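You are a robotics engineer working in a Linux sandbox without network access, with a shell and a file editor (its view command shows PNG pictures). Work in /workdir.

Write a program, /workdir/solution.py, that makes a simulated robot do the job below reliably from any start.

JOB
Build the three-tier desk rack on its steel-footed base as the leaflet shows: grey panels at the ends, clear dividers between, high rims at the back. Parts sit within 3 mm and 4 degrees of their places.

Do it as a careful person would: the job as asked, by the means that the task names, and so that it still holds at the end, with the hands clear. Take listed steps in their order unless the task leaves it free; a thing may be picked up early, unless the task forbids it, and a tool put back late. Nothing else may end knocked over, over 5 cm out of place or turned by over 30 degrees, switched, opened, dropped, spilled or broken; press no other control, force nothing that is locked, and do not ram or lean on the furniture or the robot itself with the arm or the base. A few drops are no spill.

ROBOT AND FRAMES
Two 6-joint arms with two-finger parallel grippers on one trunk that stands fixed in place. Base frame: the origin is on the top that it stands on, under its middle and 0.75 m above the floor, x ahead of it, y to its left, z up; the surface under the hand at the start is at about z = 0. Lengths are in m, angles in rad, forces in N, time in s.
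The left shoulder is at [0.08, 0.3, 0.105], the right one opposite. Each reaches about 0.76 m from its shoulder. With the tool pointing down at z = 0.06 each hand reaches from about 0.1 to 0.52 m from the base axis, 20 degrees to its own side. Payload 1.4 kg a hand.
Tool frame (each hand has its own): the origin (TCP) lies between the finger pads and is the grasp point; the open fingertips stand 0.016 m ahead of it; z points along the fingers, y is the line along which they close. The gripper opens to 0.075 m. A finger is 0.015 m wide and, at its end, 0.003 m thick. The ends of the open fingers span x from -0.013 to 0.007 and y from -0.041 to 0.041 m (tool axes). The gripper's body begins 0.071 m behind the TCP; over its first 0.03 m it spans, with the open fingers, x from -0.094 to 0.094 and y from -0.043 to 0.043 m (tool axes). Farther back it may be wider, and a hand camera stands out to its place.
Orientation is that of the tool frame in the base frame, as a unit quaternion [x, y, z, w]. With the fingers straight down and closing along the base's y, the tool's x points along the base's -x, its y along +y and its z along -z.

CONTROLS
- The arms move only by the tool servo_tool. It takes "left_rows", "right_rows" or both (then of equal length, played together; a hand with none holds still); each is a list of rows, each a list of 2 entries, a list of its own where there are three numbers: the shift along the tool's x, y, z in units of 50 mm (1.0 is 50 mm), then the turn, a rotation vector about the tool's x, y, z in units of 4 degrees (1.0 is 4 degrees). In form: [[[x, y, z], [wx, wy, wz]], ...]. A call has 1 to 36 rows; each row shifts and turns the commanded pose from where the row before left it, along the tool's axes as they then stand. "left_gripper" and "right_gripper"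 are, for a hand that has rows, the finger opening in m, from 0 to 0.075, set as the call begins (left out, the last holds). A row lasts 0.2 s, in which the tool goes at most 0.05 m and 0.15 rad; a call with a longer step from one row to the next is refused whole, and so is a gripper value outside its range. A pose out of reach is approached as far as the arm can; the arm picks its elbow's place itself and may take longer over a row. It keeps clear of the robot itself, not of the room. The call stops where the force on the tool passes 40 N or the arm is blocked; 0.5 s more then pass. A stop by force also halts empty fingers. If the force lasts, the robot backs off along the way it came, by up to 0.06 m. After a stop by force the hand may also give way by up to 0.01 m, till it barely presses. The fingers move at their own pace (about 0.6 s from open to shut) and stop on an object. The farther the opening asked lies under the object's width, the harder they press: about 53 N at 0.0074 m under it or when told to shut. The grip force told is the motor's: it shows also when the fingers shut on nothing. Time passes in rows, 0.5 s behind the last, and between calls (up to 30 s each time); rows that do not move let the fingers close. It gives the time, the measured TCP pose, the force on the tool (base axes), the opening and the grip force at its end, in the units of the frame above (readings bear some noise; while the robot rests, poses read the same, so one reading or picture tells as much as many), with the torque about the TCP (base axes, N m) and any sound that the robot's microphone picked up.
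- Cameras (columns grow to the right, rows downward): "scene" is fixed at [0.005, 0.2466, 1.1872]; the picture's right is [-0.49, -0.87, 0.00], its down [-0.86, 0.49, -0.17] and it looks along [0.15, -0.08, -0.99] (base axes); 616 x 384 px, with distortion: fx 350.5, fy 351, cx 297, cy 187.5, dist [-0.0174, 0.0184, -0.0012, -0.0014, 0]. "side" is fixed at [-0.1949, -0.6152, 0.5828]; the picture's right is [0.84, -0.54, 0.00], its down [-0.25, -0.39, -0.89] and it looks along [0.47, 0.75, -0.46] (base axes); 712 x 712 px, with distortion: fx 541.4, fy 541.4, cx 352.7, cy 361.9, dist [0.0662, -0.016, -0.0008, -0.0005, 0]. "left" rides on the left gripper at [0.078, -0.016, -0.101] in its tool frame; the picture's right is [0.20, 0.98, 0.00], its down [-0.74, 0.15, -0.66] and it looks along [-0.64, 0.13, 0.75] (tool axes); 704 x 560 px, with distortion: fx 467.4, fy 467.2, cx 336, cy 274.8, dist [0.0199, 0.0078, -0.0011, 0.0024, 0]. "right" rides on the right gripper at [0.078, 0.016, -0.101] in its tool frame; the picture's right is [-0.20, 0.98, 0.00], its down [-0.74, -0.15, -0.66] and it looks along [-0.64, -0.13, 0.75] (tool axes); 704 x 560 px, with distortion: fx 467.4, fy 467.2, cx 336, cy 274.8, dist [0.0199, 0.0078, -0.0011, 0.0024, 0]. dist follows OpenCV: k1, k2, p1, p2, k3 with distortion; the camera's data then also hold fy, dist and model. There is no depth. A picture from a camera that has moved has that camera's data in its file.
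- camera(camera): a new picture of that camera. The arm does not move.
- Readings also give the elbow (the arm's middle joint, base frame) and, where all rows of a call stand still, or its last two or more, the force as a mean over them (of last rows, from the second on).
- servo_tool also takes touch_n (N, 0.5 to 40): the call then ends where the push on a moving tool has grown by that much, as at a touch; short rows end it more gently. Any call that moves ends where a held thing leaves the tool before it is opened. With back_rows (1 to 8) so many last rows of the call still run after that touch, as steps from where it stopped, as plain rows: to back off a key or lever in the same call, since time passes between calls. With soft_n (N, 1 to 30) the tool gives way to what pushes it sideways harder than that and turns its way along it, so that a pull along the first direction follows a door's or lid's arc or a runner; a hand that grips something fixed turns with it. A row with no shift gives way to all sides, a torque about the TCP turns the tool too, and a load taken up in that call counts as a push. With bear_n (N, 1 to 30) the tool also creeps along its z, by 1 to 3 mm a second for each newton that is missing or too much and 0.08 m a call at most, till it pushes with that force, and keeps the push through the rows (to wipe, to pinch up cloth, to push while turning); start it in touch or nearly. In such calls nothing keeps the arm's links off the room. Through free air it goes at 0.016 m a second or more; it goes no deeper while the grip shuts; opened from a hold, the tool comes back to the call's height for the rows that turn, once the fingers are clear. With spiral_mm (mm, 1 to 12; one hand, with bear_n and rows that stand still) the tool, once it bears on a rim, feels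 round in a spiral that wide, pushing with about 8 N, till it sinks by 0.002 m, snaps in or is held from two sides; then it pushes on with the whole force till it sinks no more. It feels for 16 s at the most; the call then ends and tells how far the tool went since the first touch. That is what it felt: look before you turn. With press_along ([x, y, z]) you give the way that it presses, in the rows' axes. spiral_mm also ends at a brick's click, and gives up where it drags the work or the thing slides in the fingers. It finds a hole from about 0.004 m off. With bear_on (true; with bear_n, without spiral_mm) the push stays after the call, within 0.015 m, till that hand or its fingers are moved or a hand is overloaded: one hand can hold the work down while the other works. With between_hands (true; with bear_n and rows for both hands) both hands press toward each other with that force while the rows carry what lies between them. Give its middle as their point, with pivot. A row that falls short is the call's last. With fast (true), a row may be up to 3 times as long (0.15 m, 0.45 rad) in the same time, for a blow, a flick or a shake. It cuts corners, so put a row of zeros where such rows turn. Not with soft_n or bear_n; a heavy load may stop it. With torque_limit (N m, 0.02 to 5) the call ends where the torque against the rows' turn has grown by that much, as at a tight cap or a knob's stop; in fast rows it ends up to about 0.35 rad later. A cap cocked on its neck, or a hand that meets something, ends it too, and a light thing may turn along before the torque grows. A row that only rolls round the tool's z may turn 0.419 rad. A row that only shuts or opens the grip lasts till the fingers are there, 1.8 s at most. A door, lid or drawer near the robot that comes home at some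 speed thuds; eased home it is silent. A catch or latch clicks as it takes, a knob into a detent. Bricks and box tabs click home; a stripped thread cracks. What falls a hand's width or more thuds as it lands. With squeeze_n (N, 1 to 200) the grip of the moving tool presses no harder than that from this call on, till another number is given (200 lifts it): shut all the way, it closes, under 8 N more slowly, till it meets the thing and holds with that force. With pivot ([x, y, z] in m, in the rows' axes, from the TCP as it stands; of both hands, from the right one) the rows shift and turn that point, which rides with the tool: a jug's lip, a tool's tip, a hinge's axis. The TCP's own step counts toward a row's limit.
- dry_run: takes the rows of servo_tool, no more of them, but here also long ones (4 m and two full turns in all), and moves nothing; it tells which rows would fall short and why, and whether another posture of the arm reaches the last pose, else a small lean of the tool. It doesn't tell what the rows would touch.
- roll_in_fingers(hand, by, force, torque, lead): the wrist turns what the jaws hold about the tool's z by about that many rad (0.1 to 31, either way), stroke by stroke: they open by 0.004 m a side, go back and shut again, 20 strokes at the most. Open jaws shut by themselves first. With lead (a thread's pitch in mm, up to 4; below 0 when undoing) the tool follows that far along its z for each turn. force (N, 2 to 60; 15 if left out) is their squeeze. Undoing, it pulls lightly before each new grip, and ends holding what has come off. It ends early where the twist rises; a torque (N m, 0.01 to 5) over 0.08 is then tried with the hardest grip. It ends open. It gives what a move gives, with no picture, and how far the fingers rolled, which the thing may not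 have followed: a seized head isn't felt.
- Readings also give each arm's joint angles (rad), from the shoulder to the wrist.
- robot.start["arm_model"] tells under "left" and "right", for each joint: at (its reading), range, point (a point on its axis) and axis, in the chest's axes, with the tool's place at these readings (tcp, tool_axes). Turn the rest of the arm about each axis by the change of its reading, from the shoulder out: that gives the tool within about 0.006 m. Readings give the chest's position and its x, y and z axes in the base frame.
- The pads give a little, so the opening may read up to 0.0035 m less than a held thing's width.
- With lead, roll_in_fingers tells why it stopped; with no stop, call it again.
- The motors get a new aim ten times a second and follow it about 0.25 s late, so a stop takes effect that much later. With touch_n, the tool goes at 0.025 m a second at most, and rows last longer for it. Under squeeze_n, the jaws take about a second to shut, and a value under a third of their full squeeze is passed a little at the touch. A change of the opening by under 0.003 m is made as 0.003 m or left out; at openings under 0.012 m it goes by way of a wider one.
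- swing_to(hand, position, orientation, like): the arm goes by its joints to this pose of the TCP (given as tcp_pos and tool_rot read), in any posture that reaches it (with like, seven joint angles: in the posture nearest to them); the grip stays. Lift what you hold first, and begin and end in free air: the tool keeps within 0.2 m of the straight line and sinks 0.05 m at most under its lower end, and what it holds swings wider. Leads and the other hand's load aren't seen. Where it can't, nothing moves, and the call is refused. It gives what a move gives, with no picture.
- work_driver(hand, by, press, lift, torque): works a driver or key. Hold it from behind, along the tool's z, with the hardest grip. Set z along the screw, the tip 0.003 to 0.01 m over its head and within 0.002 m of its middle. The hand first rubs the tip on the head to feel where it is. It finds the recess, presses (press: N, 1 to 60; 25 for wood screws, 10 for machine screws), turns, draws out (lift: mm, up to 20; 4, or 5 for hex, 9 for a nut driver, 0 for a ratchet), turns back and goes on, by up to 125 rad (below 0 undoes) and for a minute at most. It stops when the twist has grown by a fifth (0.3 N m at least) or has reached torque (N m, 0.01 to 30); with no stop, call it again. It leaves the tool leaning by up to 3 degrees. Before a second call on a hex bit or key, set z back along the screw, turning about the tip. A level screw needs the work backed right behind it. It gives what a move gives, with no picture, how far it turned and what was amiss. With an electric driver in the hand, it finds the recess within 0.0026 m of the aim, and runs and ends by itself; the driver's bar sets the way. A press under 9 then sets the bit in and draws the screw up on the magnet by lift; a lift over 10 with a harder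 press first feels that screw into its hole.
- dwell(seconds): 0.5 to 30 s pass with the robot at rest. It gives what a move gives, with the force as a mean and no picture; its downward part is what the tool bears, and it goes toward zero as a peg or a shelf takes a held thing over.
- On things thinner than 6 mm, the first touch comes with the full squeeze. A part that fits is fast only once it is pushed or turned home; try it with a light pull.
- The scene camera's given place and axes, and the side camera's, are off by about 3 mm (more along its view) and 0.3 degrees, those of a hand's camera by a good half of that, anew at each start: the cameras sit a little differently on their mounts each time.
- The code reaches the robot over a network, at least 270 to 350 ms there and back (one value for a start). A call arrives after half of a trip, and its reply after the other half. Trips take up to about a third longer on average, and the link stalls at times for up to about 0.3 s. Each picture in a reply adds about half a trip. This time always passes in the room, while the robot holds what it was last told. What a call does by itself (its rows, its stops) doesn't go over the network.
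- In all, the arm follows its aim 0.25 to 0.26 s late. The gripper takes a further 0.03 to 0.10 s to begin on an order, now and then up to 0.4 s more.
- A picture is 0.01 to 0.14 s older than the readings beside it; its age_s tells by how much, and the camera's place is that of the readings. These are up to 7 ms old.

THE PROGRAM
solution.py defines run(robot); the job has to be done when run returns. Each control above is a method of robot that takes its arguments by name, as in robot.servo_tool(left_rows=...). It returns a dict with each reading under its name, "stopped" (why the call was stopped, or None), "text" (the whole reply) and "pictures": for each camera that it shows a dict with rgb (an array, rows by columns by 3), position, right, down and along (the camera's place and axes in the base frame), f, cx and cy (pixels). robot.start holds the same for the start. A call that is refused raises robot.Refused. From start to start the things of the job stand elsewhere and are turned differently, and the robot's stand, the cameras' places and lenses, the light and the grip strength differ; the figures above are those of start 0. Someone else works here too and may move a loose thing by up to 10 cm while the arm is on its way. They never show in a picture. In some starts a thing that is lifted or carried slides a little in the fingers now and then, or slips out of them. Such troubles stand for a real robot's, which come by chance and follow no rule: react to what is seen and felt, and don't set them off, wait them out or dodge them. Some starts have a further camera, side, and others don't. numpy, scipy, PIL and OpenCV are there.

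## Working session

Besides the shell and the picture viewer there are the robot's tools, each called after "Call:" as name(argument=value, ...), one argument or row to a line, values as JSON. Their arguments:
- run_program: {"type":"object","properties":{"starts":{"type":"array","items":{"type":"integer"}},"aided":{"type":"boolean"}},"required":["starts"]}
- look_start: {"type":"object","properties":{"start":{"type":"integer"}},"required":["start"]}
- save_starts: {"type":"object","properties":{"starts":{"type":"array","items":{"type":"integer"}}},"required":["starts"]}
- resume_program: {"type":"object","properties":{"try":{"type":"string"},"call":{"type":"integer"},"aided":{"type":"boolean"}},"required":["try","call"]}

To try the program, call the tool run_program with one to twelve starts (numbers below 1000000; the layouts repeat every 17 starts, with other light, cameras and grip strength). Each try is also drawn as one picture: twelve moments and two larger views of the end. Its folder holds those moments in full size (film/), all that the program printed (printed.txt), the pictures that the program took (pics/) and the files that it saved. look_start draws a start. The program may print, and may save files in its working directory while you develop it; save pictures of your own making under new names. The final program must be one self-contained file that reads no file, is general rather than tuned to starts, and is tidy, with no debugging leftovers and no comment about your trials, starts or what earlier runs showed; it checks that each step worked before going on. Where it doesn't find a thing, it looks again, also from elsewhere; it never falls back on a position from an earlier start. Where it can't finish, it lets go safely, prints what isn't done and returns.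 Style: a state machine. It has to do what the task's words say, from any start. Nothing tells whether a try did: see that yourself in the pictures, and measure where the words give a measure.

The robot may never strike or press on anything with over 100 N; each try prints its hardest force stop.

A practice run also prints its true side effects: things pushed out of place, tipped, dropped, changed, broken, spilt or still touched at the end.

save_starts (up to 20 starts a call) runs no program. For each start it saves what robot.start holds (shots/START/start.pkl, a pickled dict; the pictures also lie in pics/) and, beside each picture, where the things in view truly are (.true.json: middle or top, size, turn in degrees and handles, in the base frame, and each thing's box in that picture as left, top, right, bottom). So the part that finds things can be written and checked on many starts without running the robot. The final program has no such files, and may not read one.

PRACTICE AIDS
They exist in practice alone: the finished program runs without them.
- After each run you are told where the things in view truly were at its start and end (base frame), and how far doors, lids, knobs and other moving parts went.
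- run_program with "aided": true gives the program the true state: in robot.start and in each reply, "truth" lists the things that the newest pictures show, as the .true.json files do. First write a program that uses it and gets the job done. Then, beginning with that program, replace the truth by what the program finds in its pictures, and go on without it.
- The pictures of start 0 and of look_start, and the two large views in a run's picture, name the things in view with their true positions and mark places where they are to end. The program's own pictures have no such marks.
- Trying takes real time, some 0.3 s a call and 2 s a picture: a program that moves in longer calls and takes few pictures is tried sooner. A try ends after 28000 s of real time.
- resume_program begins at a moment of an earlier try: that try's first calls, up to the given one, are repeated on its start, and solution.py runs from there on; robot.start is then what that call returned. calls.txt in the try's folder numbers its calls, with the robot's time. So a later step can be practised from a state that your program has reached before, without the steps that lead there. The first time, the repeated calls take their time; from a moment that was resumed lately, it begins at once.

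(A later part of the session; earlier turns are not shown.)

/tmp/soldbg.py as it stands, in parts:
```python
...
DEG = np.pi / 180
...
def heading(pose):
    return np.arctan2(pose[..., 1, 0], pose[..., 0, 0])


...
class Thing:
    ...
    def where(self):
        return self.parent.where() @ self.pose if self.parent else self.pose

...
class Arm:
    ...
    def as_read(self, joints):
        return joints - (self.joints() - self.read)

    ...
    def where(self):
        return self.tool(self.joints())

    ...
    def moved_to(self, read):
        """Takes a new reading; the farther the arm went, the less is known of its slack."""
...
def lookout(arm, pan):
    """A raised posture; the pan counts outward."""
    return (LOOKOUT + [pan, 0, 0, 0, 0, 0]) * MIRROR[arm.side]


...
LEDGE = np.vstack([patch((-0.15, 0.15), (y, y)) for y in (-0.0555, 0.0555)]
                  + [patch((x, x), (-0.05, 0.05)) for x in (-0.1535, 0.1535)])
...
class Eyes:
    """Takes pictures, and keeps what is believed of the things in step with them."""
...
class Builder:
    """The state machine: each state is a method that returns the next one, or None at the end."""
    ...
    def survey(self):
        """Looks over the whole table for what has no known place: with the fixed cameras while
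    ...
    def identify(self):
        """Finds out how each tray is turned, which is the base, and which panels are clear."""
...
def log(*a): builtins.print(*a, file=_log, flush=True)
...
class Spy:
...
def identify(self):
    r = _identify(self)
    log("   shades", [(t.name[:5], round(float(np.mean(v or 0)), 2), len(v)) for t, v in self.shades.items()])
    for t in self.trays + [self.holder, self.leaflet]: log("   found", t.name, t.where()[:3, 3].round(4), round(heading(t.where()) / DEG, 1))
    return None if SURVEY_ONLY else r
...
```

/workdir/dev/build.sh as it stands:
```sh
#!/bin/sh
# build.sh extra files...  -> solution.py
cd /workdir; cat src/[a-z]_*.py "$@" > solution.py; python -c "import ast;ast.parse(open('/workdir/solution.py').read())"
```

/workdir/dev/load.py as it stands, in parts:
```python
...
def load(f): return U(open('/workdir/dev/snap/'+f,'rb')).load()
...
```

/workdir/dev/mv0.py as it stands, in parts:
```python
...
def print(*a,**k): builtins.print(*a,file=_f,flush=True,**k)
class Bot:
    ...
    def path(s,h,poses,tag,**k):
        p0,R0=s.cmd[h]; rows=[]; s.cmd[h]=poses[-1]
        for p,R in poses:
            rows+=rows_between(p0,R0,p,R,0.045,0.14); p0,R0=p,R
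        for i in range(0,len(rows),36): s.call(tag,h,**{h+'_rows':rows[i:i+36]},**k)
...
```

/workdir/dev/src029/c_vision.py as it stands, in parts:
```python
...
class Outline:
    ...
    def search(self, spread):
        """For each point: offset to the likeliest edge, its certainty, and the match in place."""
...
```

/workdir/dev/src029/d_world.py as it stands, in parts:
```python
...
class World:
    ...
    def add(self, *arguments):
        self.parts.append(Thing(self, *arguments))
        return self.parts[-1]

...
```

```bash
cd /workdir; python3 -c "
from PIL import Image,ImageDraw
import numpy as np
ns=['037_left','040_left','043_left','046_left','049_left','051_left','054_left','059_right','062_left','066_left','070_left','078_left']
o=Image.new('RGB',(440*4,350*3))
for k,n in enumerate(ns):
    a=np.array(Image.open('runs/029_start326/pics/%s.png'%n).convert('RGB'))[::-1,::-1]
    i=Image.fromarray((np.clip(a/200,0,1)**.7*255).astype('uint8')).resize((440,350));ImageDraw.Draw(i).text((4,4),n,fill=(255,0,0));o.paste(i,(440*(k%4),350*(k//4)))
o.save('/tmp/v326.png')
"; cat src/h_survey.py
```

```text
# ---------------------------------------------------------------- finding things anywhere

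CELL = 0.006
GRID = np.stack(np.meshgrid(np.arange(-0.1, 0.85, CELL), np.arange(-0.85, 1, CELL),
                            indexing="ij"), -1)


def patch(x, y, z=0.0):
    """Points that fill a level rectangle, given as two ranges."""
    axes = [np.linspace(*span, int(1.5 * (span[1] - span[0]) / CELL) + 1) for span in (x, y)]
    return np.array([(u, v, z) for u in axes[0] for v in axes[1]])


def ring(x, y, width, z=0.0):
    points = patch((-x - width, x + width), (-y - width, y + width), z)
    return points[(abs(points[:, :2]) > [x, y]).any(1)]


def card_line(x, z):
    y = -0.096 + 0.156 * z / 0.265
    return patch(x, (y - 0.004, y + 0.004), z)


def card_sides(z):
    return np.vstack([card_line((-0.25, -0.22), z), card_line((0.22, 0.25), z)])


SIGNS = {
    SHELF: [("black", patch((-0.146, 0.146), (-0.048, 0.048), 0.03), 0.5),
            ("bare", ring(0.155, 0.057, 0.018, 0.03), -0.5)],
    HOLDER: [("bare", np.vstack([patch((x - 0.002, x + 0.002), (-0.042, 0.042), z)
                                 for x in HOLDER_SLOTS / 1000]), 0.25) for z in (0.03, 0.1)]
    + [("bare", ring(0.118, 0.05, 0.025, z), -0.25) for z in (0.03, 0.1)],
    LEAFLET: [("bare", patch((-0.2, 0.2), (-0.094, -0.07)), 0.2),
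              ("bare", patch((-0.2, 0.2), (-0.125, -0.1)), -0.2)]
    + [sign for z in (0.03, 0.1, 0.24) for sign in (("pale", card_line((-0.205, 0.205), z), 0.1),
                                                    ("pale", card_sides(z), -0.1))],
}
LEDGE = np.vstack([patch((-0.15, 0.15), (y, y)) for y in (-0.0555, 0.0555)]
                  + [patch((x, x), (-0.05, 0.05)) for x in (-0.1535, 0.1535)])
PANEL_RIM = patch((-0.001, 0.001), (-0.04, 0.04), 0.049)
PANEL_FACE = carry(about(Y, np.pi / 2), patch((-0.036, 0.018), (-0.034, 0.034)))


def sample(picture, image, points):
    """An image's values where some points of the room show, and whether they do."""
    seen = carry(inv(picture.eye), points)
    return picture.lookup(image, picture.project(seen)), picture.shows(seen)


def tones(picture):
    """For each pixel, from -1 to 1: how unlike the table top it is in colour, and how black."""
    blurred = cv2.GaussianBlur(picture.log, (0, 0), 3 if picture.name in SIDES else 0.5)
    both = np.dstack([blurred[..., 0] - blurred[..., 2], blurred.mean(2)])
    values, shown = sample(picture, both, patch((0, 0.55), (-0.4, 0.6)))
    values = values[shown] if shown.sum() > 50 else both.reshape(-1, 2)
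    warmth, light = np.median(values[values[:, 0] >= np.percentile(values[:, 0], 75)], 0)
    unlike, black = 0.55 - both[..., 0] / warmth, light - both[..., 1] - 0.5
    return np.clip(np.dstack([unlike, black]) / 0.2, -1, 1)


def cell_gaps(solids, height):
    dots = np.dstack([GRID, np.tile([height, 0], GRID.shape[:2] + (1,))])
    return box_gaps(dots[..., None, :], solids)


def cells_within(points, margin):
    return ((GRID > points.min(0) - margin) & (GRID < points.max(0) + margin)).all(2)


def shrunk(cells, by):
    return cv2.erode(np.uint8(cells), np.ones((2 * by + 1,) * 2))


class Chart:
    """Maps of the table from above, at several heights, fused from many pictures."""

    def __init__(self):
        self.open = cell_gaps([(FOOT_PLATES, np.eye(4))], 0) > 0.005
        self.views = {points[0, 2]: [] for signs in SIGNS.values() for _, points, _ in signs}
        self.scores = {}

    def add(self, picture):
        image, self.scores = tones(picture), {}
        for height, views in self.views.items():
            points = np.dstack([GRID, np.full(self.open.shape, height)])
            values, shown = sample(picture, image, points)
            views.append((np.float16(values), shown & self.open))

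    def layer(self, height, tone):
        """A cell is empty if any picture shows the table through it, and 0 if none shows it."""
        values, shown = map(np.array, zip(*self.views[height]))
        bare = np.where(shown, values[..., 0], 1).min(0) * shown.any(0)
        black = (values[..., 1] * shown).sum(0) / np.maximum(shown.sum(0), 1)
        return np.float32(np.minimum(bare, {"bare": 1, "black": black, "pale": 0.5 - black}[tone]))

    def own_table(self):
        """Cells in the span of those bare patches that reach in between the arms."""
        _, patches = cv2.connectedComponents(shrunk(self.layer(0, "bare") < 0, 2))
        between = patches[(abs(GRID[..., 1]) < ROOTS["left"][1, 3]) & (patches > 0)]
        return cells_within(GRID[np.isin(patches, between) | ~self.open], 0)

    def table_top(self, sure):
        """Points well within the bare table top, not far beyond some that surely lie over it."""
        values, shown = map(np.array, zip(*self.views[0]))
        bare = ((values[..., 0] < 0) & shown).sum(0) >= np.maximum(0.75 * shown.sum(0), 2)
        return GRID[self.own_table() & cells_within(sure, 0.06) & (shrunk(bare, 7) > 0)]

    def match(self, signs, yaws):
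        """For each heading and cell: how well the signs of a shape fit there."""
        total = np.zeros((len(yaws), *self.open.shape), np.float32)
        for tone, points, weight in signs:
            layer = self.layer(points[0, 2], tone)
            for scores, yaw in zip(total, yaws):
                cells = np.round(carry(about(Z, yaw), points)[:, :2] / CELL).astype(int)
                reach = abs(cells).max()
                kernel = np.zeros((2 * reach + 1,) * 2, np.float32)
                np.add.at(kernel, tuple((cells + reach).T), weight / len(points))
                scores += cv2.filter2D(layer, -1, kernel, borderType=cv2.BORDER_CONSTANT)
        return total

    def candidates(self, shape, others):
        """Likely poses of a shape on the table, away from other things; the best one first."""
        shape = SHELF if shape is BASE else shape
        if shape not in self.scores:
            yaws = np.arange(-180, 180 if shape is LEAFLET else 0, 3) * DEG
            scores = self.match(SIGNS[shape], yaws)
            self.scores[shape] = scores.max(0), yaws[scores.argmax(0)]
        scores, yaws = self.scores[shape]
        solids = [(other.shape.boxes, other.where()) for other in others]
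        scores = scores * self.own_table() * (cell_gaps(solids, 0.015) > 0.035)
        least = max(0.25, scores.max() - 0.2)
        peaks = scores >= np.maximum(cv2.dilate(scores, np.ones((5, 5))), least)
        return [frame(np.r_[GRID[peaks][i], 0], yaws[peaks][i] * Z)
                for i in np.argsort(-scores[peaks])]


def values_on(picture, image, thing, points):
    """An image's values at those of some points of a thing that nothing hides."""
    points = carry(thing.where(), points)
    values, shown = sample(picture, image, points)
    for screen in thing.world.things:
        if screen is not thing or thing.shape is not PANEL:
            back = inv(screen.where())
            shown &= ~blocked((back @ picture.eye)[:3, 3], carry(back, points), screen.shape.boxes,
                              shrink=-0.0015)
    return list(values[shown])


def lightness(picture, panels):
    """For each panel: how much lighter than the others its rim and its face look, if they show."""
    image, shades = picture.log.mean(2), {panel: [] for panel in panels}
    for points in (PANEL_RIM, PANEL_FACE):
        values = {panel: values_on(picture, image, panel, points) for panel in panels}
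        light = {panel: np.median(seen) for panel, seen in values.items() if len(seen) > 3}
        if len(light) >= len(panels) - 1:
            for panel, value in light.items():
                shades[panel].append(value - np.median(list(light.values())))
    return shades
```

View /tmp/v326.png

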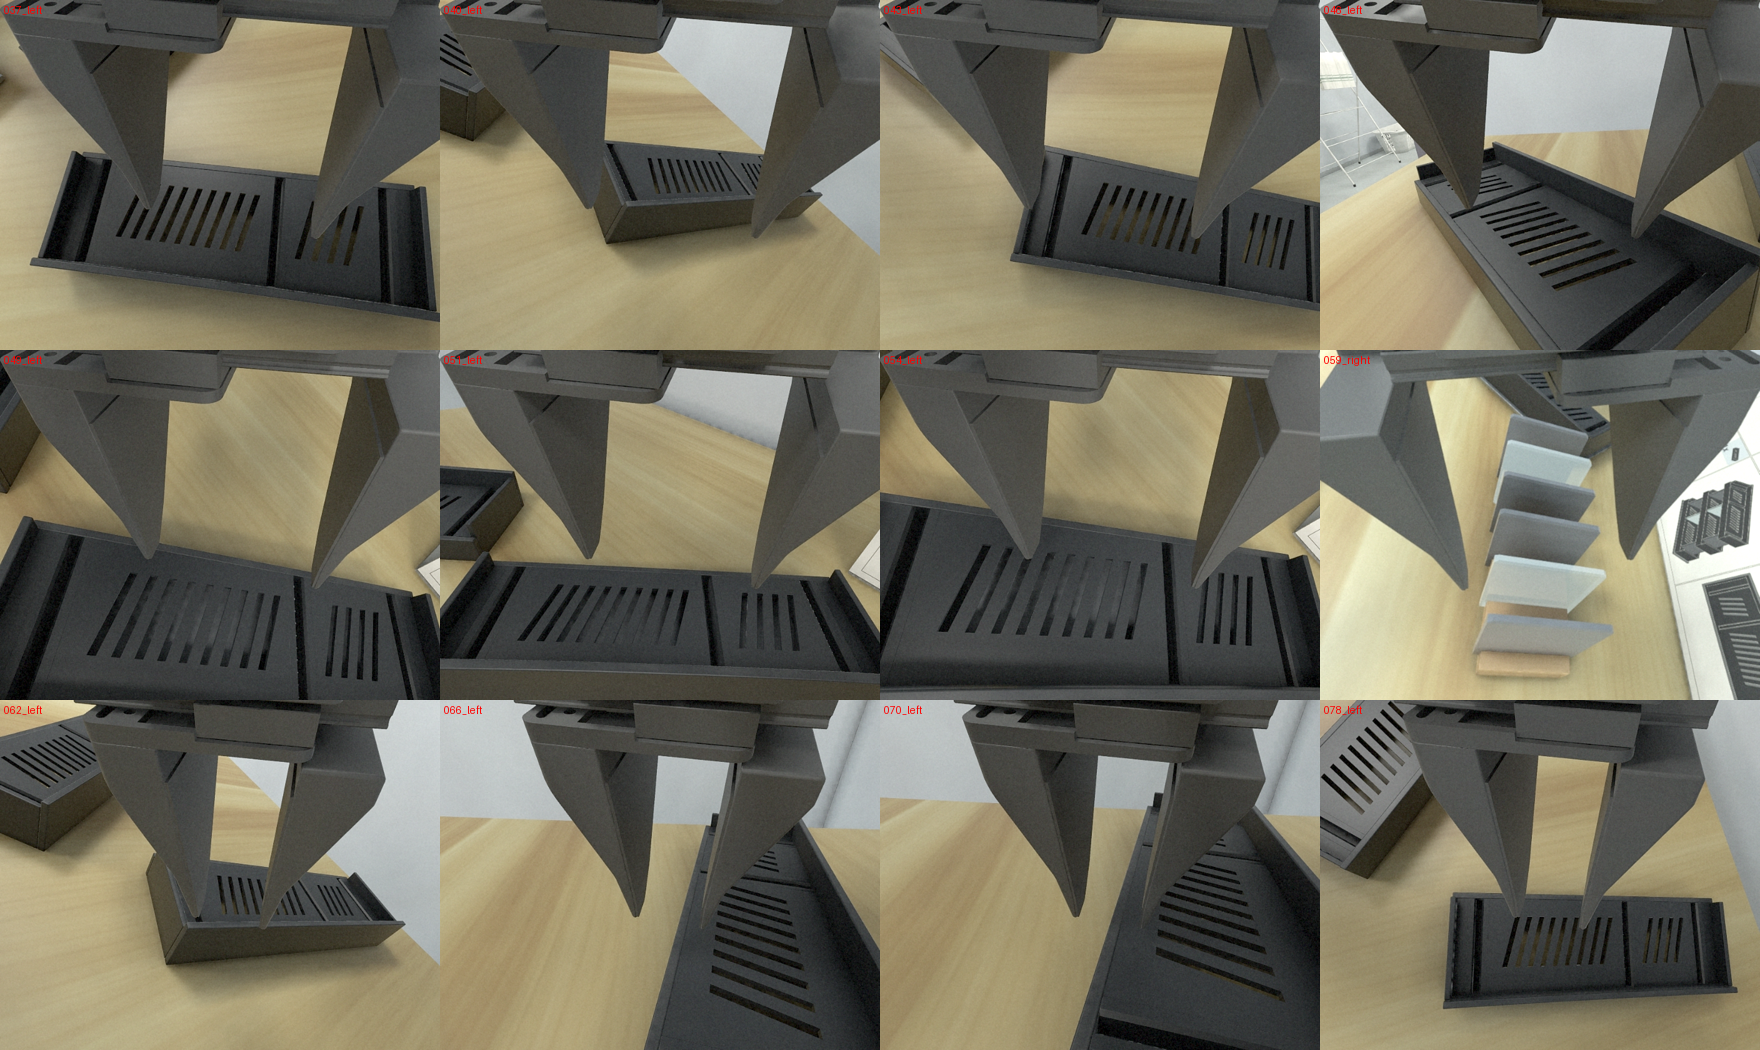

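```bash
cd /workdir; cat src/c_vision.py
```

```text
# ---------------------------------------------------------------- fitting shapes to pictures

EDGE_CONTRAST, COARSE_PIXEL = 0.035, 0.0042


def camera_pose(data):
    u, _, v = np.linalg.svd(np.transpose([data["right"], data["down"], data["along"]]))
    pose = frame(data["position"])
    pose[:3, :3] = u @ v
    return pose


def blocked(eye, points, boxes, near=0.0, far=0.999, shrink=2e-4):
    """Whether the line from the eye (0) through each point (1) meets a box from near to far."""
    ray = (points - eye)[:, None]
    ray = np.where(abs(ray) < 1e-9, 1e-9, ray)
    a, b = (boxes[:, 0] + shrink - eye) / ray, (boxes[:, 1] - shrink - eye) / ray
    enter, leave = np.minimum(a, b).max(2), np.maximum(a, b).min(2)
    return ((enter < leave) & (enter < far) & (leave > near)).any(1)


class Picture:
    """One picture with its lens; `robot_depth` tells where the robot is in the way."""

    def __init__(self, name, data):
        self.name, self.rgb = name, np.ascontiguousarray(data["rgb"])
        self.focus = np.array([data["f"], data.get("fy", data["f"])], float)
        self.centre = np.array([data["cx"], data["cy"]], float)
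        self.distortion = np.array(data.get("dist", np.zeros(5)), float)
        self.given_pose = camera_pose(data)
        smooth = cv2.GaussianBlur(self.rgb.astype(np.float32), (0, 0), 0.7)
        self.log = cv2.GaussianBlur(np.log(smooth + 15), (0, 0), 0.5)
        self.eye, self.robot_depth, self.maps = None, None, None

    def project(self, points):
        x, y = np.moveaxis(points[..., :2] / np.maximum(points[..., 2:], 1e-4), -1, 0)
        k1, k2, p1, p2, k3 = self.distortion
        r = np.minimum(x * x + y * y, 2)
        bent = np.stack([x * k + 2 * p1 * x * y + p2 * (r + 2 * x * x),
                         y * k + p1 * (r + 2 * y * y) + 2 * p2 * x * y], -1)
        return np.clip(bent * self.focus + self.centre, -2e4, 2e4)

    def ray(self, pixel):
        return unit(np.r_[(pixel - self.centre) / self.focus, 1])

    def lookup(self, image, pixels):
        height, width = image.shape[:2]
        return image[np.clip(pixels[..., 1].round(), 0, height - 1).astype(int),
                     np.clip(pixels[..., 0].round(), 0, width - 1).astype(int)]

    def shows(self, points):
        return (points[..., 2] > 0.02) & (
            points[..., 2] < self.lookup(self.robot_depth, self.project(points)))

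    def cover(self, hulls, spheres):
        """Marks the robot, given as convex pieces and balls in the camera's frame."""
        pieces = [(hull[:, 2].min(), hull) for hull in hulls]
        angles = np.arange(12)[:, None] * np.pi / 6
        for centre, radius in zip(spheres[:, :3], spheres[:, 3]):
            across = unit(np.cross(centre, Z + 0.01 * X))
            rim = centre + 1.04 * radius * (np.cos(angles) * across
                                            + np.sin(angles) * unit(np.cross(centre, across)))
            if unit(rim)[:, 2].max() > 0.6:
                pieces.append((centre[2] - radius, np.maximum(unit(rim), [-1, -1, 0.1])))
        depth = np.full(self.rgb.shape[:2], 99, np.float32)
        for near, points in sorted(pieces, key=lambda piece: -piece[0]):
            cv2.fillConvexPoly(depth, cv2.convexHull(np.int32(self.project(points))), float(near))
        grow = 17 if self.name in SIDES else 7
        depth = cv2.erode(depth, cv2.getStructuringElement(cv2.MORPH_ELLIPSE, (grow, grow)))
        self.robot_depth = np.pad(depth[3:-3, 3:-3], 3)

    def edge_maps(self):
        """Half-size maps of edge strength: 16 directions, then 8 of either sign."""
        if self.maps is None:
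            grey = cv2.GaussianBlur(self.log.mean(2), (0, 0), 1)
            gx, gy = cv2.Sobel(grey, -1, 1, 0) / 8, cv2.Sobel(grey, -1, 0, 1) / 8
            size = np.hypot(gx, gy) + 1e-9
            strength = size ** 2 / (size ** 2 + EDGE_CONTRAST ** 2)
            maps = []
            for angle in np.arange(16) * np.pi / 8:
                match = np.maximum((gx * np.cos(angle) + gy * np.sin(angle)) / size, 0) ** 8
                spread = cv2.dilate(np.float32(strength * match), np.ones((3, 3)))
                maps.append(np.uint8(250 * cv2.GaussianBlur(spread, (0, 0), 1.5)[::2, ::2]))
            maps = np.r_[maps, np.maximum(maps[:8], maps[8:]) // 5 * 4]
            maps[:, self.robot_depth[::2, ::2] < 0.12] = 50
            self.maps = np.pad(maps, ((0, 0), (70, 70), (70, 70)), constant_values=50)
        return self.maps


class Outline:
    """The edge points of some shapes that a picture should show, for one pose of them.

    `parts` and `screens` are lists of (shape, pose): the first in the frame that `pose`
    takes to the camera's, the second, which only hide things, in the camera's own.
    """

    def __init__(self, picture, parts, pose, screens):
        self.picture, self.pose = picture, pose
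        placed = [(shape, pose @ place) for shape, place in parts]
        columns = []
        for shape, at in placed:
            eye, seen = inv(at)[:3, 3], carry(at, shape.points)
            a = ((eye - shape.points) * shape.face_a).sum(1) > 0
            b = ((eye - shape.points) * shape.face_b).sum(1) > 0
            blurred = shape.fine & (norm(eye) > COARSE_PIXEL * picture.focus[0])
            i = np.flatnonzero((a | b) & ~blurred & picture.shows(seen))
            for other, there in placed + screens:
                back = inv(there)
                i = i[~blocked(back[:3, 3], carry(back, seen[i]), other.boxes,
                               shrink=2e-4 if there is at else -5e-4)]
            dark = shape.dark[i].copy()
            backed = blocked(eye, shape.points[i], shape.boxes, 1.001, 9)
            rim = shape.black[i] & (a ^ b)[i] & ~backed
            dark[rim] = -(shape.face_a + shape.face_b)[i][rim]
            columns.append(np.c_[seen[i], shape.steps[i] @ at[:3, :3].T, dark @ at[:3, :3].T])
        self.points, steps, dark = np.split(np.vstack(columns), 3, axis=1)
        self.pixels = picture.project(self.points)
        along = (picture.project(self.points + 0.1 * steps) - self.pixels) * 10
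        self.weight = np.minimum(norm(along, axis=1) / 4, 1.5)
        self.along = unit(along)
        self.normal = self.along[:, ::-1] * [-1, 1]
        toward_dark = picture.project(self.points + 1e-4 * dark) - self.pixels
        self.polarity = -np.sign((toward_dark * self.normal).sum(1))

    def search(self, spread):
        """For each point: offset to the likeliest edge, its certainty, and the match in place."""
        reach = int(2.5 * spread + 2)
        steps = np.arange(-reach, reach + 1.0)
        grid = (self.pixels[:, None, None] + self.normal[:, None, None] * steps[:, None, None]
                + self.along[:, None, None] * np.array([[-2], [0], [2]]))
        grid = np.float32(grid).reshape(len(grid), -1, 2)
        profile = cv2.remap(self.picture.log, grid, None, cv2.INTER_LINEAR,
                            borderMode=cv2.BORDER_REPLICATE).reshape(len(grid), -1, 3, 3).mean(2)
        slope = (profile[:, 2:] - profile[:, :-2]) / 2
        size = np.sqrt((slope ** 2).mean(2))
        a, b, c = size[:, :-2], size[:, 1:-1], size[:, 2:]
        offset = steps[2:-2] + np.clip((a - c) / 2 / np.minimum(a - 2 * b + c, -1e-9), -0.5, 0.5)
        strength = np.where((b >= a) & (b > c), b * b / (b * b + EDGE_CONTRAST ** 2), 0)
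        strength *= np.where(slope.sum(2)[:, 1:-1] * self.polarity[:, None] < 0, 0.15, 1)
        odds = strength ** 2 * np.exp(-0.5 * (offset / spread) ** 2)
        best = np.arange(len(odds)), odds.argmax(1)
        match = (strength * np.exp(-0.5 * (offset / 1.2) ** 2)).max(1)
        return offset[best], odds[best] / (odds.sum(1) + 0.1), match

    def jacobian(self):
        """Pixels along each normal for a small twist of the shapes."""
        scaled, depth = self.normal * self.picture.focus, self.points[:, 2:]
        rate = np.c_[scaled, -(scaled * self.points[:, :2]).sum(1, keepdims=True) / depth] / depth
        rate = rate @ self.pose[:3, :3]
        return np.c_[rate, np.cross(carry(inv(self.pose), self.points), rate)]

    def best_shift(self, reach):
        """Score and turn of the camera for the best shift of the whole outline."""
        direction = np.round(np.arctan2(*self.normal.T[::-1]) / (np.pi / 8)).astype(int)
        layer = np.where(self.polarity == 0, 16 + direction % 8,
                         (direction + 8 * (self.polarity < 0)) % 16)
        maps, r = self.picture.edge_maps(), int(reach) // 2
        total = np.zeros((2 * r + 1, 2 * r + 1), np.float32)
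        cells = np.round(self.pixels / 2).astype(int) + 70
        for (u, v), k, weight in zip(cells[::2], layer[::2], self.weight[::2]):
            total += np.float32(weight) * maps[k, v - r:v + r + 1, u - r:u + r + 1]
        v, u = np.unravel_index(total.argmax(), total.shape)
        middle = self.pixels.mean(0)
        shifted = middle + 2 * np.array([u - r, v - r])
        turn = np.cross(self.picture.ray(middle), self.picture.ray(shifted))
        return total.max() / (self.weight[::2].sum() + 20), frame(turn=turn)


class Fit:
    """The best pose of some shapes in a picture, given a guess and its covariance."""

    def __init__(self, picture, parts, guess, covariance, screens, rng):
        self.pose, self.score, self.support, self.information = guess, 0.0, 0.0, np.zeros((6, 6))
        self.guess, self.prior = guess, inv(covariance)
        self.outline = lambda pose: Outline(picture, parts, pose, screens)
        first = self.outline(guess)
        self.expected, self.least_support = first.weight.sum(), 20
        if self.expected < 8:
            return
        jacobian = first.jacobian()
        doubt = np.sqrt(np.percentile(((jacobian @ covariance) * jacobian).sum(1), 75))
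        self.least_support = 20 + 2 * min(doubt, 60)
        starts = [guess]
        if doubt > 2:
            tries = rng.multivariate_normal(np.zeros(6), covariance, int(min(4 + 2 * doubt, 36)))
            starts += self.rough(first, tries, np.clip(3.5 * doubt, 10, 130))
        for start in starts:
            self.refine(start, (4, 3, 2, 1.5, 1, 1) if doubt > 1.5 else (2, 1.5, 1, 1))

    def found(self):
        return self.score > 0.45 and self.support > self.least_support

    def evidence(self):
        return self.found() * self.support * (self.score - 0.4)

    def missing(self):
        """Whether the shapes should have been plain to see, and are not."""
        return self.expected > 3 * self.least_support and self.score < 0.35

    def slacken(self, spread):
        """Weighs the picture anew, as if the guess had been that much less sure."""
        pull = (self.prior + self.information) @ twist(inv(self.guess) @ self.pose)
        self.prior = inv(inv(self.prior) + spread)
        self.pose = self.guess @ untwist(np.linalg.solve(self.prior + self.information, pull))

    def rough(self, first, tries, reach):
        middle, found = first.points.mean(0), []
        for change in np.vstack([np.zeros(6), tries]):
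            pose = self.guess @ untwist(change)
            moved = carry(pose @ inv(self.guess), [middle])[0]
            pose = frame(turn=np.cross(unit(moved), unit(middle))) @ pose
            outline = self.outline(pose)
            if outline.weight.sum() >= 8:
                score, turn = outline.best_shift(reach)
                found.append((score, turn @ pose))
        return [pose for _, pose in sorted(found, key=lambda item: -item[0])[:5]]

    def refine(self, pose, spreads):
        for spread in spreads:
            outline = self.outline(pose)
            if outline.weight.sum() < 8:
                return
            offset, certainty, match = outline.search(spread)
            jacobian = outline.jacobian()
            weighted = jacobian.T * certainty * outline.weight / (1 + spread) ** 2
            information = weighted @ jacobian
            pull = weighted @ offset - self.prior @ twist(inv(self.guess) @ pose)
            pose = pose @ untwist(np.linalg.solve(information + self.prior, pull))
        change = twist(inv(self.guess) @ pose)
        support = match @ outline.weight
        score = support / (outline.weight.sum() + 5) - 0.004 * change @ self.prior @ change
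        if score > self.score:
            self.pose, self.information = pose, information
            self.score, self.support = score, support
```

```bash
cd /workdir; echo "SURVEY_ONLY = True" > dev/sonly.py; dev/build.sh dev/dbg.py dev/dbg2.py dev/sonly.py; grep -h "shades" runs/0{16,17,18,19,22,28}_start*/log.txt | python3 -c "
import sys
seen=set()
for l in sys.stdin:
    v=[x for x in eval(l.split('shades')[1]) if x[0] in('base','shelf')]
    k=str(v)
    if k in seen: continue
    seen.add(k); print(' '.join('%s %.2f/%d'%(a[0],b,c) for a,b,c in sorted(v)),end=' | ')
"; echo; cat dev/replay.py; cat dev/resurvey.py
```

```text
b 1.00/65 s -1.00/64 s -0.99/92 | b 1.00/75 s -1.00/75 s 0.27/71 | b 1.00/71 s -1.00/76 s -0.99/101 | b 0.98/59 s -1.00/75 s -1.00/99 | b 1.00/45 s -1.00/50 s -0.84/94 | b 1.00/75 s -1.00/66 s -0.99/101 | b 1.00/56 s -0.98/102 s -0.85/95 | b 1.00/41 s -1.00/129 s -0.99/75 | b 1.00/53 s -1.00/76 s 0.02/96 | b 1.00/102 s -1.00/45 s -1.00/75 | b 1.00/74 s -1.00/91 s -0.90/74 | b 1.00/63 s -1.00/57 s -0.95/75 | b 1.00/53 s -1.00/74 s -0.45/101 | b 1.00/70 s -1.00/34 s -1.00/69 | b 0.69/66 s -1.00/78 s -0.02/32 | b 1.00/69 s -1.00/73 s -0.98/101 | b 1.00/64 s -1.00/71 s -0.44/65 | b 1.00/74 s -0.89/65 s -0.84/75 | b 1.00/72 s -0.92/48 s -0.91/80 | b 1.00/73 s -0.98/84 s -0.87/75 | b 1.00/77 s -1.00/101 s -0.98/81 | b 1.00/69 s -1.00/74 s -0.99/72 | b 1.00/60 s -0.98/102 s -0.76/75 | b 1.00/98 s -0.99/52 s -0.43/56 | b 1.00/69 s -0.99/75 s -0.94/106 | b 1.00/49 s -0.97/99 s 0.20/102 | b 1.00/75 s -0.60/68 s -0.45/75 | b 1.00/66 s -1.00/74 s -0.99/68 | b 1.00/67 s -1.00/70 s -1.00/100 | b 1.00/42 s -1.00/101 s -0.89/75 | b 1.00/75 s -1.00/65 s -1.00/103 | b 1.00/103 s -1.00/89 s -0.95/70 | b 1.00/66 s -0.93/101 s 0.00/0 | b 1.00/75 s -1.00/99 s -0.87/84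 | b 1.00/76 s -1.00/75 s -0.93/75 | b 1.00/72 s -1.00/76 s -0.99/60 | b 1.00/41 s -1.00/76 s -0.77/75 | b 1.00/75 s -1.00/57 s 0.60/52 | b 0.99/100 s -1.00/46 s -0.99/49 | b 1.00/76 s -1.00/86 s -0.96/37 | b 1.00/75 s -1.00/74 s -1.00/79 | 
# feeds a recorded try back to the current solution.py
import pickle,sys,os,json,glob
os.chdir('/workdir/dev')
exec(open('/workdir/solution.py').read())
class Replay:
    Refused=type('Refused',(Exception,),{})
    def __init__(s,d):
        d=os.path.abspath(d);s.start,s.rec=pickle.load(open(d+'/rec.pkl','rb'));s.i=0
        s.files=[f for f in sorted(glob.glob(d+'/pics/*.png')) if '/000_' not in f];s.k=0
    def __getattr__(s,name):
        def call(**k):
            if s.i>=len(s.rec): raise SystemExit('recording over')
            n,kk,r=s.rec[s.i];s.i+=1
            assert n==name,(s.i,n,name)
            r=dict(r)
            if r.get('pictures'):
                P={}
                for c,d in r['pictures'].items():
                    rgb=cv2.imread(s.files[s.k])[:,:,::-1];s.k+=1;assert int(rgb.sum())==d['rgb'];P[c]=dict(d,rgb=rgb)
                r['pictures']=P
            return r
        return call
def alltruth(R):
    th={}
    for r in [R.start]+[x[2] for x in R.rec]:
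        for t in r.get('truth') or []: th[(t['name'],tuple(t['centre']))]=t
    return list(th.values())
# replays the survey and identify states of recorded tries with a given build; prints errors against the truth
import pickle,sys,os,json,glob
os.chdir('/workdir/dev')
exec(open(sys.argv[1]).read())
VERB=os.environ.get('V')
if not VERB: log=lambda *a:None
draw=lambda *a:None
class Over(BaseException): pass
class Replay:
    Refused=type('Refused',(Exception,),{})
    def __init__(s,d):
        d='/workdir/runs/'+d;s.start,s.rec=pickle.load(open(d+'/rec.pkl','rb'));s.i=0
        s.files=[f for f in sorted(glob.glob(d+'/pics/*.png')) if '/000_' not in f];s.k=0
        s.end=int([l for l in open(d+'/log.txt') if l.startswith('== choose')][0].split('#')[1].split()[0])
    def catch_up(s):
        while s.rec[s.i][0]!='camera' and s.i<s.end:
            n,k,r=s.rec[s.i];s.i+=1
            side=k.get('hand') or ('left' if 'left_rows' in k else 'right')
            s.world.arms[side].take(dict(r,stopped=None,text=''))
        if s.i>=s.end: raise Over
    def camera(s,camera):
        s.catch_up();n,k,r=s.rec[s.i];s.i+=1;assert k['camera']==camera,(s.i,k,camera)
        r=dict(r);P={}
        for c,d in r['pictures'].items():
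            rgb=cv2.imread(s.files[s.k])[:,:,::-1];s.k+=1;assert int(rgb.sum())==d['rgb'];P[c]=dict(d,rgb=rgb)
        return dict(r,pictures=P)
for d in sys.argv[2:]:
    R=Replay(d);b=Builder(Spy(R));w=R.world=b.world
    def go_lookout(arm,pan):
        R.catch_up();return R.rec[R.i][1]['camera']==arm.side and abs(arm.read[0]-lookout(arm,pan)[0])<.25
    def watch(self,*a,**k):
        R.catch_up();return w.arms.get(R.rec[R.i][1]['camera'])
    Eyes.watch=watch;t0=time.time();truth={}
    for r in [R.start]+[x[2] for x in R.rec[:R.end]]:
        for t in r.get('truth') or []: truth[(t['name'],tuple(t['centre']))]=t
    truth=list(truth.values())
    def report(tag):
        out=[]
        for t in b.trays+[b.holder,b.leaflet]:
            T=t.where()
            if t is b.holder: c=np.mean([x['centre'] for x in truth if 'grey' in x['name']],0);yaw=-90
            else:
                x=min([x for x in truth if ('leaflet' in x['name'])==(t is b.leaflet) and x['name'].split()[-1] in('leaflet','base','shelf')],key=lambda x:norm(np.array(x['centre'][:2])-T[:2,3]));c,yaw=x['centre'],x['yaw']
            S=adjoint(frame(-T[:3,3]))@t.sensitivity();sd=np.sqrt(np.diag(S@w.covariance@S.T))
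            out.append('%4.0f %4.0f %4.1f (%2.0f)'%(*(T[:2,3]-c[:2])*1000,wrap(2*(heading(T)-yaw*DEG))/2/DEG,norm(sd[:2])*1000/1.41))
        print(d,tag,' |'.join(out),'%.0fs'%(time.time()-t0),flush=True)
    try:
        b.survey();report("S")
        if os.environ.get("S"): continue
        b.identify()
    except Over: print('over')
    except Exception as e: print(d,repr(e))
    report('I')
```

Call:
run_program(
  starts=[326],
  aided=true,
)

```text
start 326: the program ran to its end; ended at 127 s after 32 calls; force stops 0; side effects: none; picture: runs/030_start326/film.png
truly, at the start (base frame, m): rack base middle [0.295, 0.242, 0.029], turned 136.0 degrees; grey end panel middle [0.293, 0.035, 0.055], turned -90.0 degrees; clear rack divider middle [0.293, -0.009, 0.055], turned -90.0 degrees; grey end panel middle [0.293, -0.053, 0.055], turned -90.0 degrees; black rack shelf middle [0.152, 0.574, 0.025], turned -45.0 degrees; grey end panel middle [0.293, -0.097, 0.055], turned -90.0 degrees; clear rack divider middle [0.293, -0.141, 0.055], turned -90.0 degrees; grey end panel middle [0.293, -0.185, 0.055], turned -90.0 degrees; black rack shelf middle [0.429, 0.627, 0.025], turned -104.0 degrees; leaflet middle [0.584, -0.049, 0.133], turned -94.0 degrees
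truly, at the end (base frame, m): rack base middle [0.295, 0.242, 0.029], turned 136.0 degrees; grey end panel middle [0.293, 0.035, 0.055], turned -90.0 degrees; clear rack divider middle [0.293, -0.009, 0.055], turned -90.0 degrees; grey end panel middle [0.293, -0.053, 0.055], turned -90.0 degrees; black rack shelf middle [0.152, 0.574, 0.025], turned -45.0 degrees; grey end panel middle [0.293, -0.097, 0.055], turned -90.0 degrees; clear rack divider middle [0.293, -0.141, 0.055], turned -90.0 degrees; grey end panel middle [0.293, -0.185, 0.055], turned -90.0 degrees; black rack shelf middle [0.429, 0.627, 0.025], turned -104.0 degrees; leaflet middle [0.584, -0.049, 0.133], turned -94.0 degrees
```

Call:
save_starts(
  starts=[326],
)

```text
shots/326: start.pkl, pics/000_scene.true.json, pics/000_right.true.json, pics/000_left.true.json, pics/000_side.true.json
```

```bash
cd /workdir; cat runs/029_start326/pics/040_left.json | head -c 900; echo; grep -n "def lookout" -A22 src/*.py | cut -d- -f3- | head -60; grep -n "def viewpoint" -A48 src/f_route.py | cut -d- -f2-; cat dev/inject.py
```

```text
{"position": [0.5167, 0.4141, 0.195], "right": [-0.6524, -0.6262, -0.4268], "down": [-0.6578, 0.1885, 0.7292], "along": [-0.3763, 0.7565, -0.5349], "f": 467.4, "cx": 336.0, "cy": 274.8, "fy": 467.2, "dist": [0.0199, 0.0078, -0.0011, 0.0024, 0], "model": "radial", "age_s": 0.024}
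src/f_route.py:169:def lookout(arm, pan):
    """A raised posture; the pan counts outward."""
    return (LOOKOUT + [pan, 0, 0, 0, 0, 0]) * MIRROR[arm.side]


def go(arm, goal):
    """Moves an arm to true joint angles if there is a clear way, and tells whether there was."""
    gaps, heavy = present_clearance(arm), arm.load is not None and arm.load.shape is BASE
    routes = (route(arm, goal, gaps, *kind) for kind in LOW_WAYS * heavy + WAYS)
    corners, path = next((way for way in routes if way is not None), None), []
    if corners is None:
        return False
    for a, b in zip(corners, corners[1:]):
        count = int(abs((b - a) * JOINT_COST).max() / (0.08 if arm.load else 0.14)) + 2
        share = np.arange(1, count + 1)[:, None] / count
        path += list(a + (b - a) * (share - 0.13 * np.sin(2 * np.pi * share)))
    if norm(goal - arm.joints()) > 0.005:
        arm.follow(path, rest=2)
    return True


def go_lookout(arm, pan):
    goal = lookout(arm, pan)
248:def viewpoint(arm, things, afresh, distance, count=40000):
    """Joint angles from which an arm's camera, about so far off, measures the things best; and
    their cost. `afresh` asks for another place than the present one."""
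    world, rng = arm.world, arm.world.rng
    points = np.vstack([carry(thing.where(), thing.corners()) for thing in things])
    aside = rng.normal(0, [0.17, 0.3, 0], (count, 3))
    away = rng.uniform(0.72 * distance, 0.65, count)
    eyes = (frame(points.mean(0)) @ about(Z, rng.uniform(-np.pi, np.pi, count))
            @ about(X, -rng.uniform(95, 175, count) * DEG) @ about(Z, rng.normal(np.pi, 1.1, count))
            @ frame(-np.outer(away, Z)) @ frame(turn=aside - 0.22 * X))
    joints = arm.solve(eyes @ inv(arm.mount))
    lens, now = arm.lens, arm.joints()
    world.cover(lens, world.cameras[arm.side].where(), alone=True)
    good = np.flatnonzero(arm.leeway(joints) > 0.1)
    seen = carry(inv(eyes[good]), points)
    inside = (lens.lookup(lens.robot_depth, lens.project(seen)) > 0.15).mean(1)
    effort = norm((joints[good] - now) * JOINT_COST, axis=1)
    order = np.argsort((abs(away - distance) + 0.2 * norm(aside, axis=1))[good] - inside
                       + 0.04 * effort + afresh * (effort < 0.8))
    choices, gaps = now[None][afresh:], present_clearance(arm)
    for batch in np.array_split(joints[good[order]], 8):
        if len(choices) < 40 and len(batch):
            choices = np.r_[choices, batch[gaps(batch) > MARGIN + 0.01]]
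    best = None, np.inf
    for choice in np.r_[choices[:8], choices[8::4][:14]]:
        eye = arm.tool(choice) @ arm.mount
        world.cover(lens, eye)
        cost = np.mean([blur_of(world, lens, eye, thing) for thing in things])
        cost *= 0.8 if (choice == now).all() else 1 + 0.06 * norm((choice - now) * JOINT_COST)
        best = min(best, (choice, cost), key=lambda item: item[1])
    return best
# development only: provoked setbacks, keyed by layout
LAY = [None]; COUNT = {}
_spy_init = Spy.__init__
def _keyed(s, robot):
    _spy_init(s, robot)
    c = [t["centre"][:2] for t in s.truth or [] if "base" in t["name"]]
    LAY[0] = {(0.241, 0.207): 0, (0.25, 0.034): 5, (0.331, -0.135): 14, (0.288, 0.197): 15, (0.346, 0.317): 16, (0.213, 0.114): 1}.get(tuple(c[0]) if c else None)
    log("layout", LAY[0])
    if LAY[0] in (0, 5, 15): s.start = dict(s.start, pictures={k: v for k, v in s.start["pictures"].items() if k != "side"})
Spy.__init__ = _keyed
_sight = Builder.sight
def sight(self):
    m = self.move; n = len(self.base.family()); k = COUNT[n] = COUNT.get(n, 0) + 1
    if LAY[0] == 14 and n in (1, 4) and k <= 2 or LAY[0] == 16 and n == 2 or LAY[0] == 1 and n == 4:
        log("!! INJECTED"); raise Trouble("provoked")
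    if LAY[0] == 15 and n in (2, 5, 6, 7) and k == 1:
        log("!! INJECTED slip"); m.thing.pose = frame(0.012 * m.arm.where()[2, :3], (35 if n % 2 else -30) * DEG * Y) @ m.thing.pose
        if n == 6: m.thing.loosen(SLIDE, inv(m.thing.pose))
    if LAY[0] == 1 and n == 2 and k == 1:
        log("!! INJECTED offsets"); m.arm.errors[:6] += np.array([2, -1, 1, 1, 2, 0]) * DEG
    return _sight(self)
Builder.sight = sight
```

```bash
cd /workdir; cat > dev/plainreplay.py <<'EOF'
# replays survey + identify of a plain try from its pictures alone
import pickle,sys,os,json,glob
os.chdir('/workdir/dev')
exec(open(sys.argv[1]).read())
d,n,last=sys.argv[2],sys.argv[3],int(sys.argv[4])
class Over(BaseException): pass
class R:
    Refused=type('Refused',(Exception,),{})
    start=pickle.load(open('/workdir/shots/%s/start.pkl'%n,'rb'))
    files=[f for f in sorted(glob.glob('/workdir/runs/%s/pics/*.png'%d)) if '/000_' not in f and int(os.path.basename(f)[:3])<=last];k=0
    def next(s):
        if s.k>=len(s.files): raise Over
        return os.path.basename(s.files[s.k])[4:-4]
    def camera(s,camera):
        assert s.next()==camera,(s.files[s.k],camera)
        f=s.files[s.k];s.k+=1;log('PIC',os.path.basename(f))
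        return dict(pictures={camera:dict(json.load(open(f[:-3]+'json')),rgb=cv2.imread(f)[:,:,::-1].copy())},text='')
r=R();b=Builder(Spy(r));w=b.world
def go_lookout(arm,pan):
    arm.moved_to(arm.as_read(lookout(arm,pan)));return r.next() in(arm.side,'scene')
Eyes.watch=lambda self,*a,**k:w.arms.get(r.next())
_vo=values_on
def values_on(p,i,t,pts):
    v=_vo(p,i,t,pts)
    if pts is LEDGE: log('   ledge',len(v),np.mean(v or 0).round(2),'at',t.where()[:3,3].round(3),round(heading(t.where())/DEG))
    return v
try: b.survey();b.identify()
except Over: print('over')
EOF
cp solution.py /tmp/soldbg.py; cd dev; python plainreplay.py /tmp/soldbg.py 029_start326 326 59 > /tmp/o326.txt 2>&1; sed -n '/PIC 037/,$p' /tmp/o326.txt | grep -vE "leaflet|holder" | cut -c1-150
```

```text
PIC 037_left.png
   #11 fit left  shelf      x1 score 0.44 sup  561/1302 d [ -3.4   9.5   5.6 | -0.12 -2.25  0.38] need 78 0.8s
   #11 fit left  shelf      x1 score 0.82 sup 1097/1355 d [  1.8  -3.6   5.0 |  0.24  0.19  0.32] need 83 0.7s
   face margin 0.38 heading -105
   #11 fit left  shelf      x1 score 0.82 sup 1097/1355 d [  1.8  -3.6   5.0 |  0.24  0.19  0.32] need 83 0.8s
   ledge 0 0.0 at [0.432 0.626 0.001] -104
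PIC 040_left.png
   #12 fit left  shelf      x1 score 0.85 sup  108/ 127 d [ -1.4   0.0   1.5 |  0.15  0.13  0.49] need 38 0.2s
   #12 fit left  shelf      x1 score 0.27 sup  300/1134 d [-10.7  30.4   1.5 |  0.11 -0.35 -1.11] need 76 0.7s
   #12 fit left  shelf      x1 score 0.38 sup  351/1035 d [-11.9 -26.3   8.3 | -0.72 -0.01 -0.77] need 79 0.7s
   face margin 0.10 heading -104
   #12 fit left  shelf      x1 score 0.17 sup  180/1035 d [ -0.7  -0.8  -1.4 | -0.01 -0.53  0.35] need 79 0.6s
   #12 fit left  shelf      x1 score 0.43 sup  368/1035 d [-16.6 -28.2   4.2 |  0.05  0.71 -1.29] need 94 wide 0.7s
PIC 043_left.png
   #13 fit left  shelf      x1 score 0.68 sup   24/  32 d [  0.8  -0.3  -0.0 | -0.03 -0.35  0.17] need 31 0.2s
   #13 fit left  shelf      x1 score 0.25 sup  375/1389 d [ 30.4  26.1 -11.2 |  0.59 -1.70 -1.23] need 74 0.7s
   #13 fit left  shelf      x1 score 0.25 sup  519/1422 d [-45.0 -27.3   5.5 |  0.76  3.69 -1.16] need 77 0.7s
   face margin 0.01 heading 76
   #13 fit left  shelf      x1 score 0.36 sup  440/1389 d [ 26.8  26.7   0.5 |  0.09 -0.23 -1.27] need 74 0.7s
   #13 fit left  shelf      x1 score 0.11 sup  174/1389 d [ -0.5  -1.0  -0.8 |  0.13 -1.11  0.03] need 88 wide 0.7s
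PIC 046_left.png
   #14 fit left  shelf      x1 score 0.43 sup  491/1118 d [ -0.1   3.8  -0.1 | -1.10 -1.26 -1.51] need 85 0.8s
   #14 fit left  shelf      x1 score 0.86 sup 1014/1163 d [ -0.8  -0.1   0.9 | -0.33  0.21  0.02] need 79 0.7s
   face margin 0.44 heading -45
   #14 fit left  shelf      x1 score 0.87 sup 1024/1163 d [ -0.7  -0.3   1.1 |  0.06  0.17 -0.11] need 79 0.7s
   ledge 61 -0.91 at [0.155 0.573 0.002] -45
PIC 049_left.png
   #15 fit left  shelf      x1 score 0.78 sup   43/  58 d [ -1.6   3.8   1.4 |  0.44 -0.14 -0.12] need 41 0.2s
   #15 fit left  shelf      x1 score 0.36 sup  507/1369 d [ -1.1 -14.6   4.1 | -0.95  0.51  0.15] need 86 0.6s
   #15 fit left  shelf      x1 score 0.76 sup  958/1268 d [  1.3   5.4   3.8 |  0.87 -0.40  0.13] need 84 0.6s
   face margin 0.40 heading 136
   #15 fit left  shelf      x1 score 0.76 sup  958/1268 d [  1.3   5.4   3.8 |  0.87 -0.40  0.13] need 84 0.6s
   ledge 0 0.0 at [0.298 0.239 0.009] 136
PIC 051_left.png
   #16 fit left  shelf      x1 score 0.11 sup    4/  33 d [-17.0  33.7  -6.2 |  0.30  0.18 -6.72] need 52 0.2s
   #16 fit left  shelf      x1 score 0.90 sup  225/ 242 d [  0.6  -2.7  -0.6 | -0.06 -0.27  0.17] need 30 0.2s
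   #16 fit left  shelf      x1 score 0.32 sup  455/1367 d [ -1.2 -11.6  -0.5 |  0.13 -1.05 -1.15] need 76 0.8s
   #16 fit left  shelf      x1 score 0.82 sup 1162/1413 d [ -0.4  -3.5  -0.3 | -0.44  0.02 -0.19] need 76 0.7s
   face margin 0.51 heading 136
   #16 fit left  shelf      x1 score 0.82 sup 1162/1413 d [ -0.4  -3.5  -0.3 | -0.44  0.02 -0.19] need 76 0.7s
   ledge 0 0.0 at [0.299 0.241 0.009] 136
PIC 054_left.png
   #17 fit left  shelf      x1 score 0.40 sup  554/1394 d [ -3.8   3.2   0.9 | -0.38  0.55  0.08] need 96 0.7s
   #17 fit left  shelf      x1 score 0.76 sup  986/1391 d [ -0.3   2.3   0.1 | -0.38 -0.03  0.04] need 97 0.7s
   face margin 0.36 heading 136
   #17 fit left  shelf      x1 score 0.76 sup  986/1391 d [ -0.3   2.3   0.1 | -0.38 -0.03  0.04] need 97 0.7s
   ledge 0 0.0 at [0.297 0.238 0.009] 136
PIC 059_right.png
   #18 fit right shelf      x1 score 0.65 sup   77/ 131 d [ -1.5  -1.6   4.5 | -0.56  1.06  0.40] need 41 0.3s
   face margin 0.00 heading 90
   shades [('base', 0.0, 0), ('shelf', -0.91, 61), ('shelf', 0.0, 0), ('holde', 0.0, 0), ('grey ', 0.09, 2), ('clear', 0.41, 2), ('grey ', -0.13, 2), 
   found base [0.433  0.6258 0.008 ] 75.6
   found shelf [ 0.1558  0.5754 -0.0001] -45.1
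   found shelf [0.2997 0.2412 0.0006] 136.0
```

```bash
cd /workdir; python3 - <<'EOF'
import glob,re,numpy as np
rows=[]
for f in sorted(sum([glob.glob('runs/%s_start*/log.txt'%r) for r in '016 017 018 019 022 028'.split()],[])):
    L=open(f).read().split('\n');st=''
    for i,l in enumerate(L):
        if l.startswith('== '): st=l.split()[1]
        if st=='identify' and 'face margin' in l:
            j=i+1;sc=[]
            while ' fit ' in L[j] or '~~' in L[j]:
                m=re.search(r'fit \S+\s+(\S+).*score (\S+) sup\s+(\d+)',L[j])
                if m: sc.append((float(m[2]),int(m[3]),m[1]))
                j+=1
            if sc and sc[0][2]!='holder': rows.append((max(sc)[0],float(l.split()[2]),max(sc)[1],f.split('/')[1]))
a=np.array([r[:3] for r in rows]);print(len(a),'score pct',np.percentile(a[:,0],[0,2,5,10,25,50,90]),'margin',np.percentile(a[:,1],[0,2,5,10,25,50,90]))
print(sorted(rows)[:14]); print(sorted(rows,key=lambda r:r[1])[:10])
EOF
```

```text
162 score pct [0.18   0.6576 0.7305 0.76   0.79   0.83   0.87  ] margin [0.03  0.121 0.3   0.34  0.39  0.43  0.52 ]
[(0.18, 0.03, 203, '016_start116'), (0.35, 0.1, 425, '016_start116'), (0.39, 0.1, 474, '016_start116'), (0.64, 0.3, 808, '017_start141'), (0.72, 0.32, 1101, '017_start143'), (0.72, 0.34, 1120, '022_start211'), (0.72, 0.43, 1075, '022_start244'), (0.73, 0.39, 913, '017_start148'), (0.73, 0.46, 1053, '018_start141'), (0.74, 0.31, 1223, '018_start136'), (0.75, 0.43, 1133, '028_start61'), (0.76, 0.31, 830, '016_start111'), (0.76, 0.33, 1120, '022_start214'), (0.76, 0.35, 1074, '018_start150')]
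[(0.18, 0.03, 203, '016_start116'), (0.35, 0.1, 425, '016_start116'), (0.39, 0.1, 474, '016_start116'), (0.79, 0.11, 1050, '028_start61'), (0.77, 0.16, 1169, '022_start211'), (0.85, 0.22, 1091, '016_start112'), (0.82, 0.24, 794, '018_start151'), (0.86, 0.29, 1216, '018_start141'), (0.79, 0.3, 770, '016_start125'), (0.64, 0.3, 808, '017_start141')]
```

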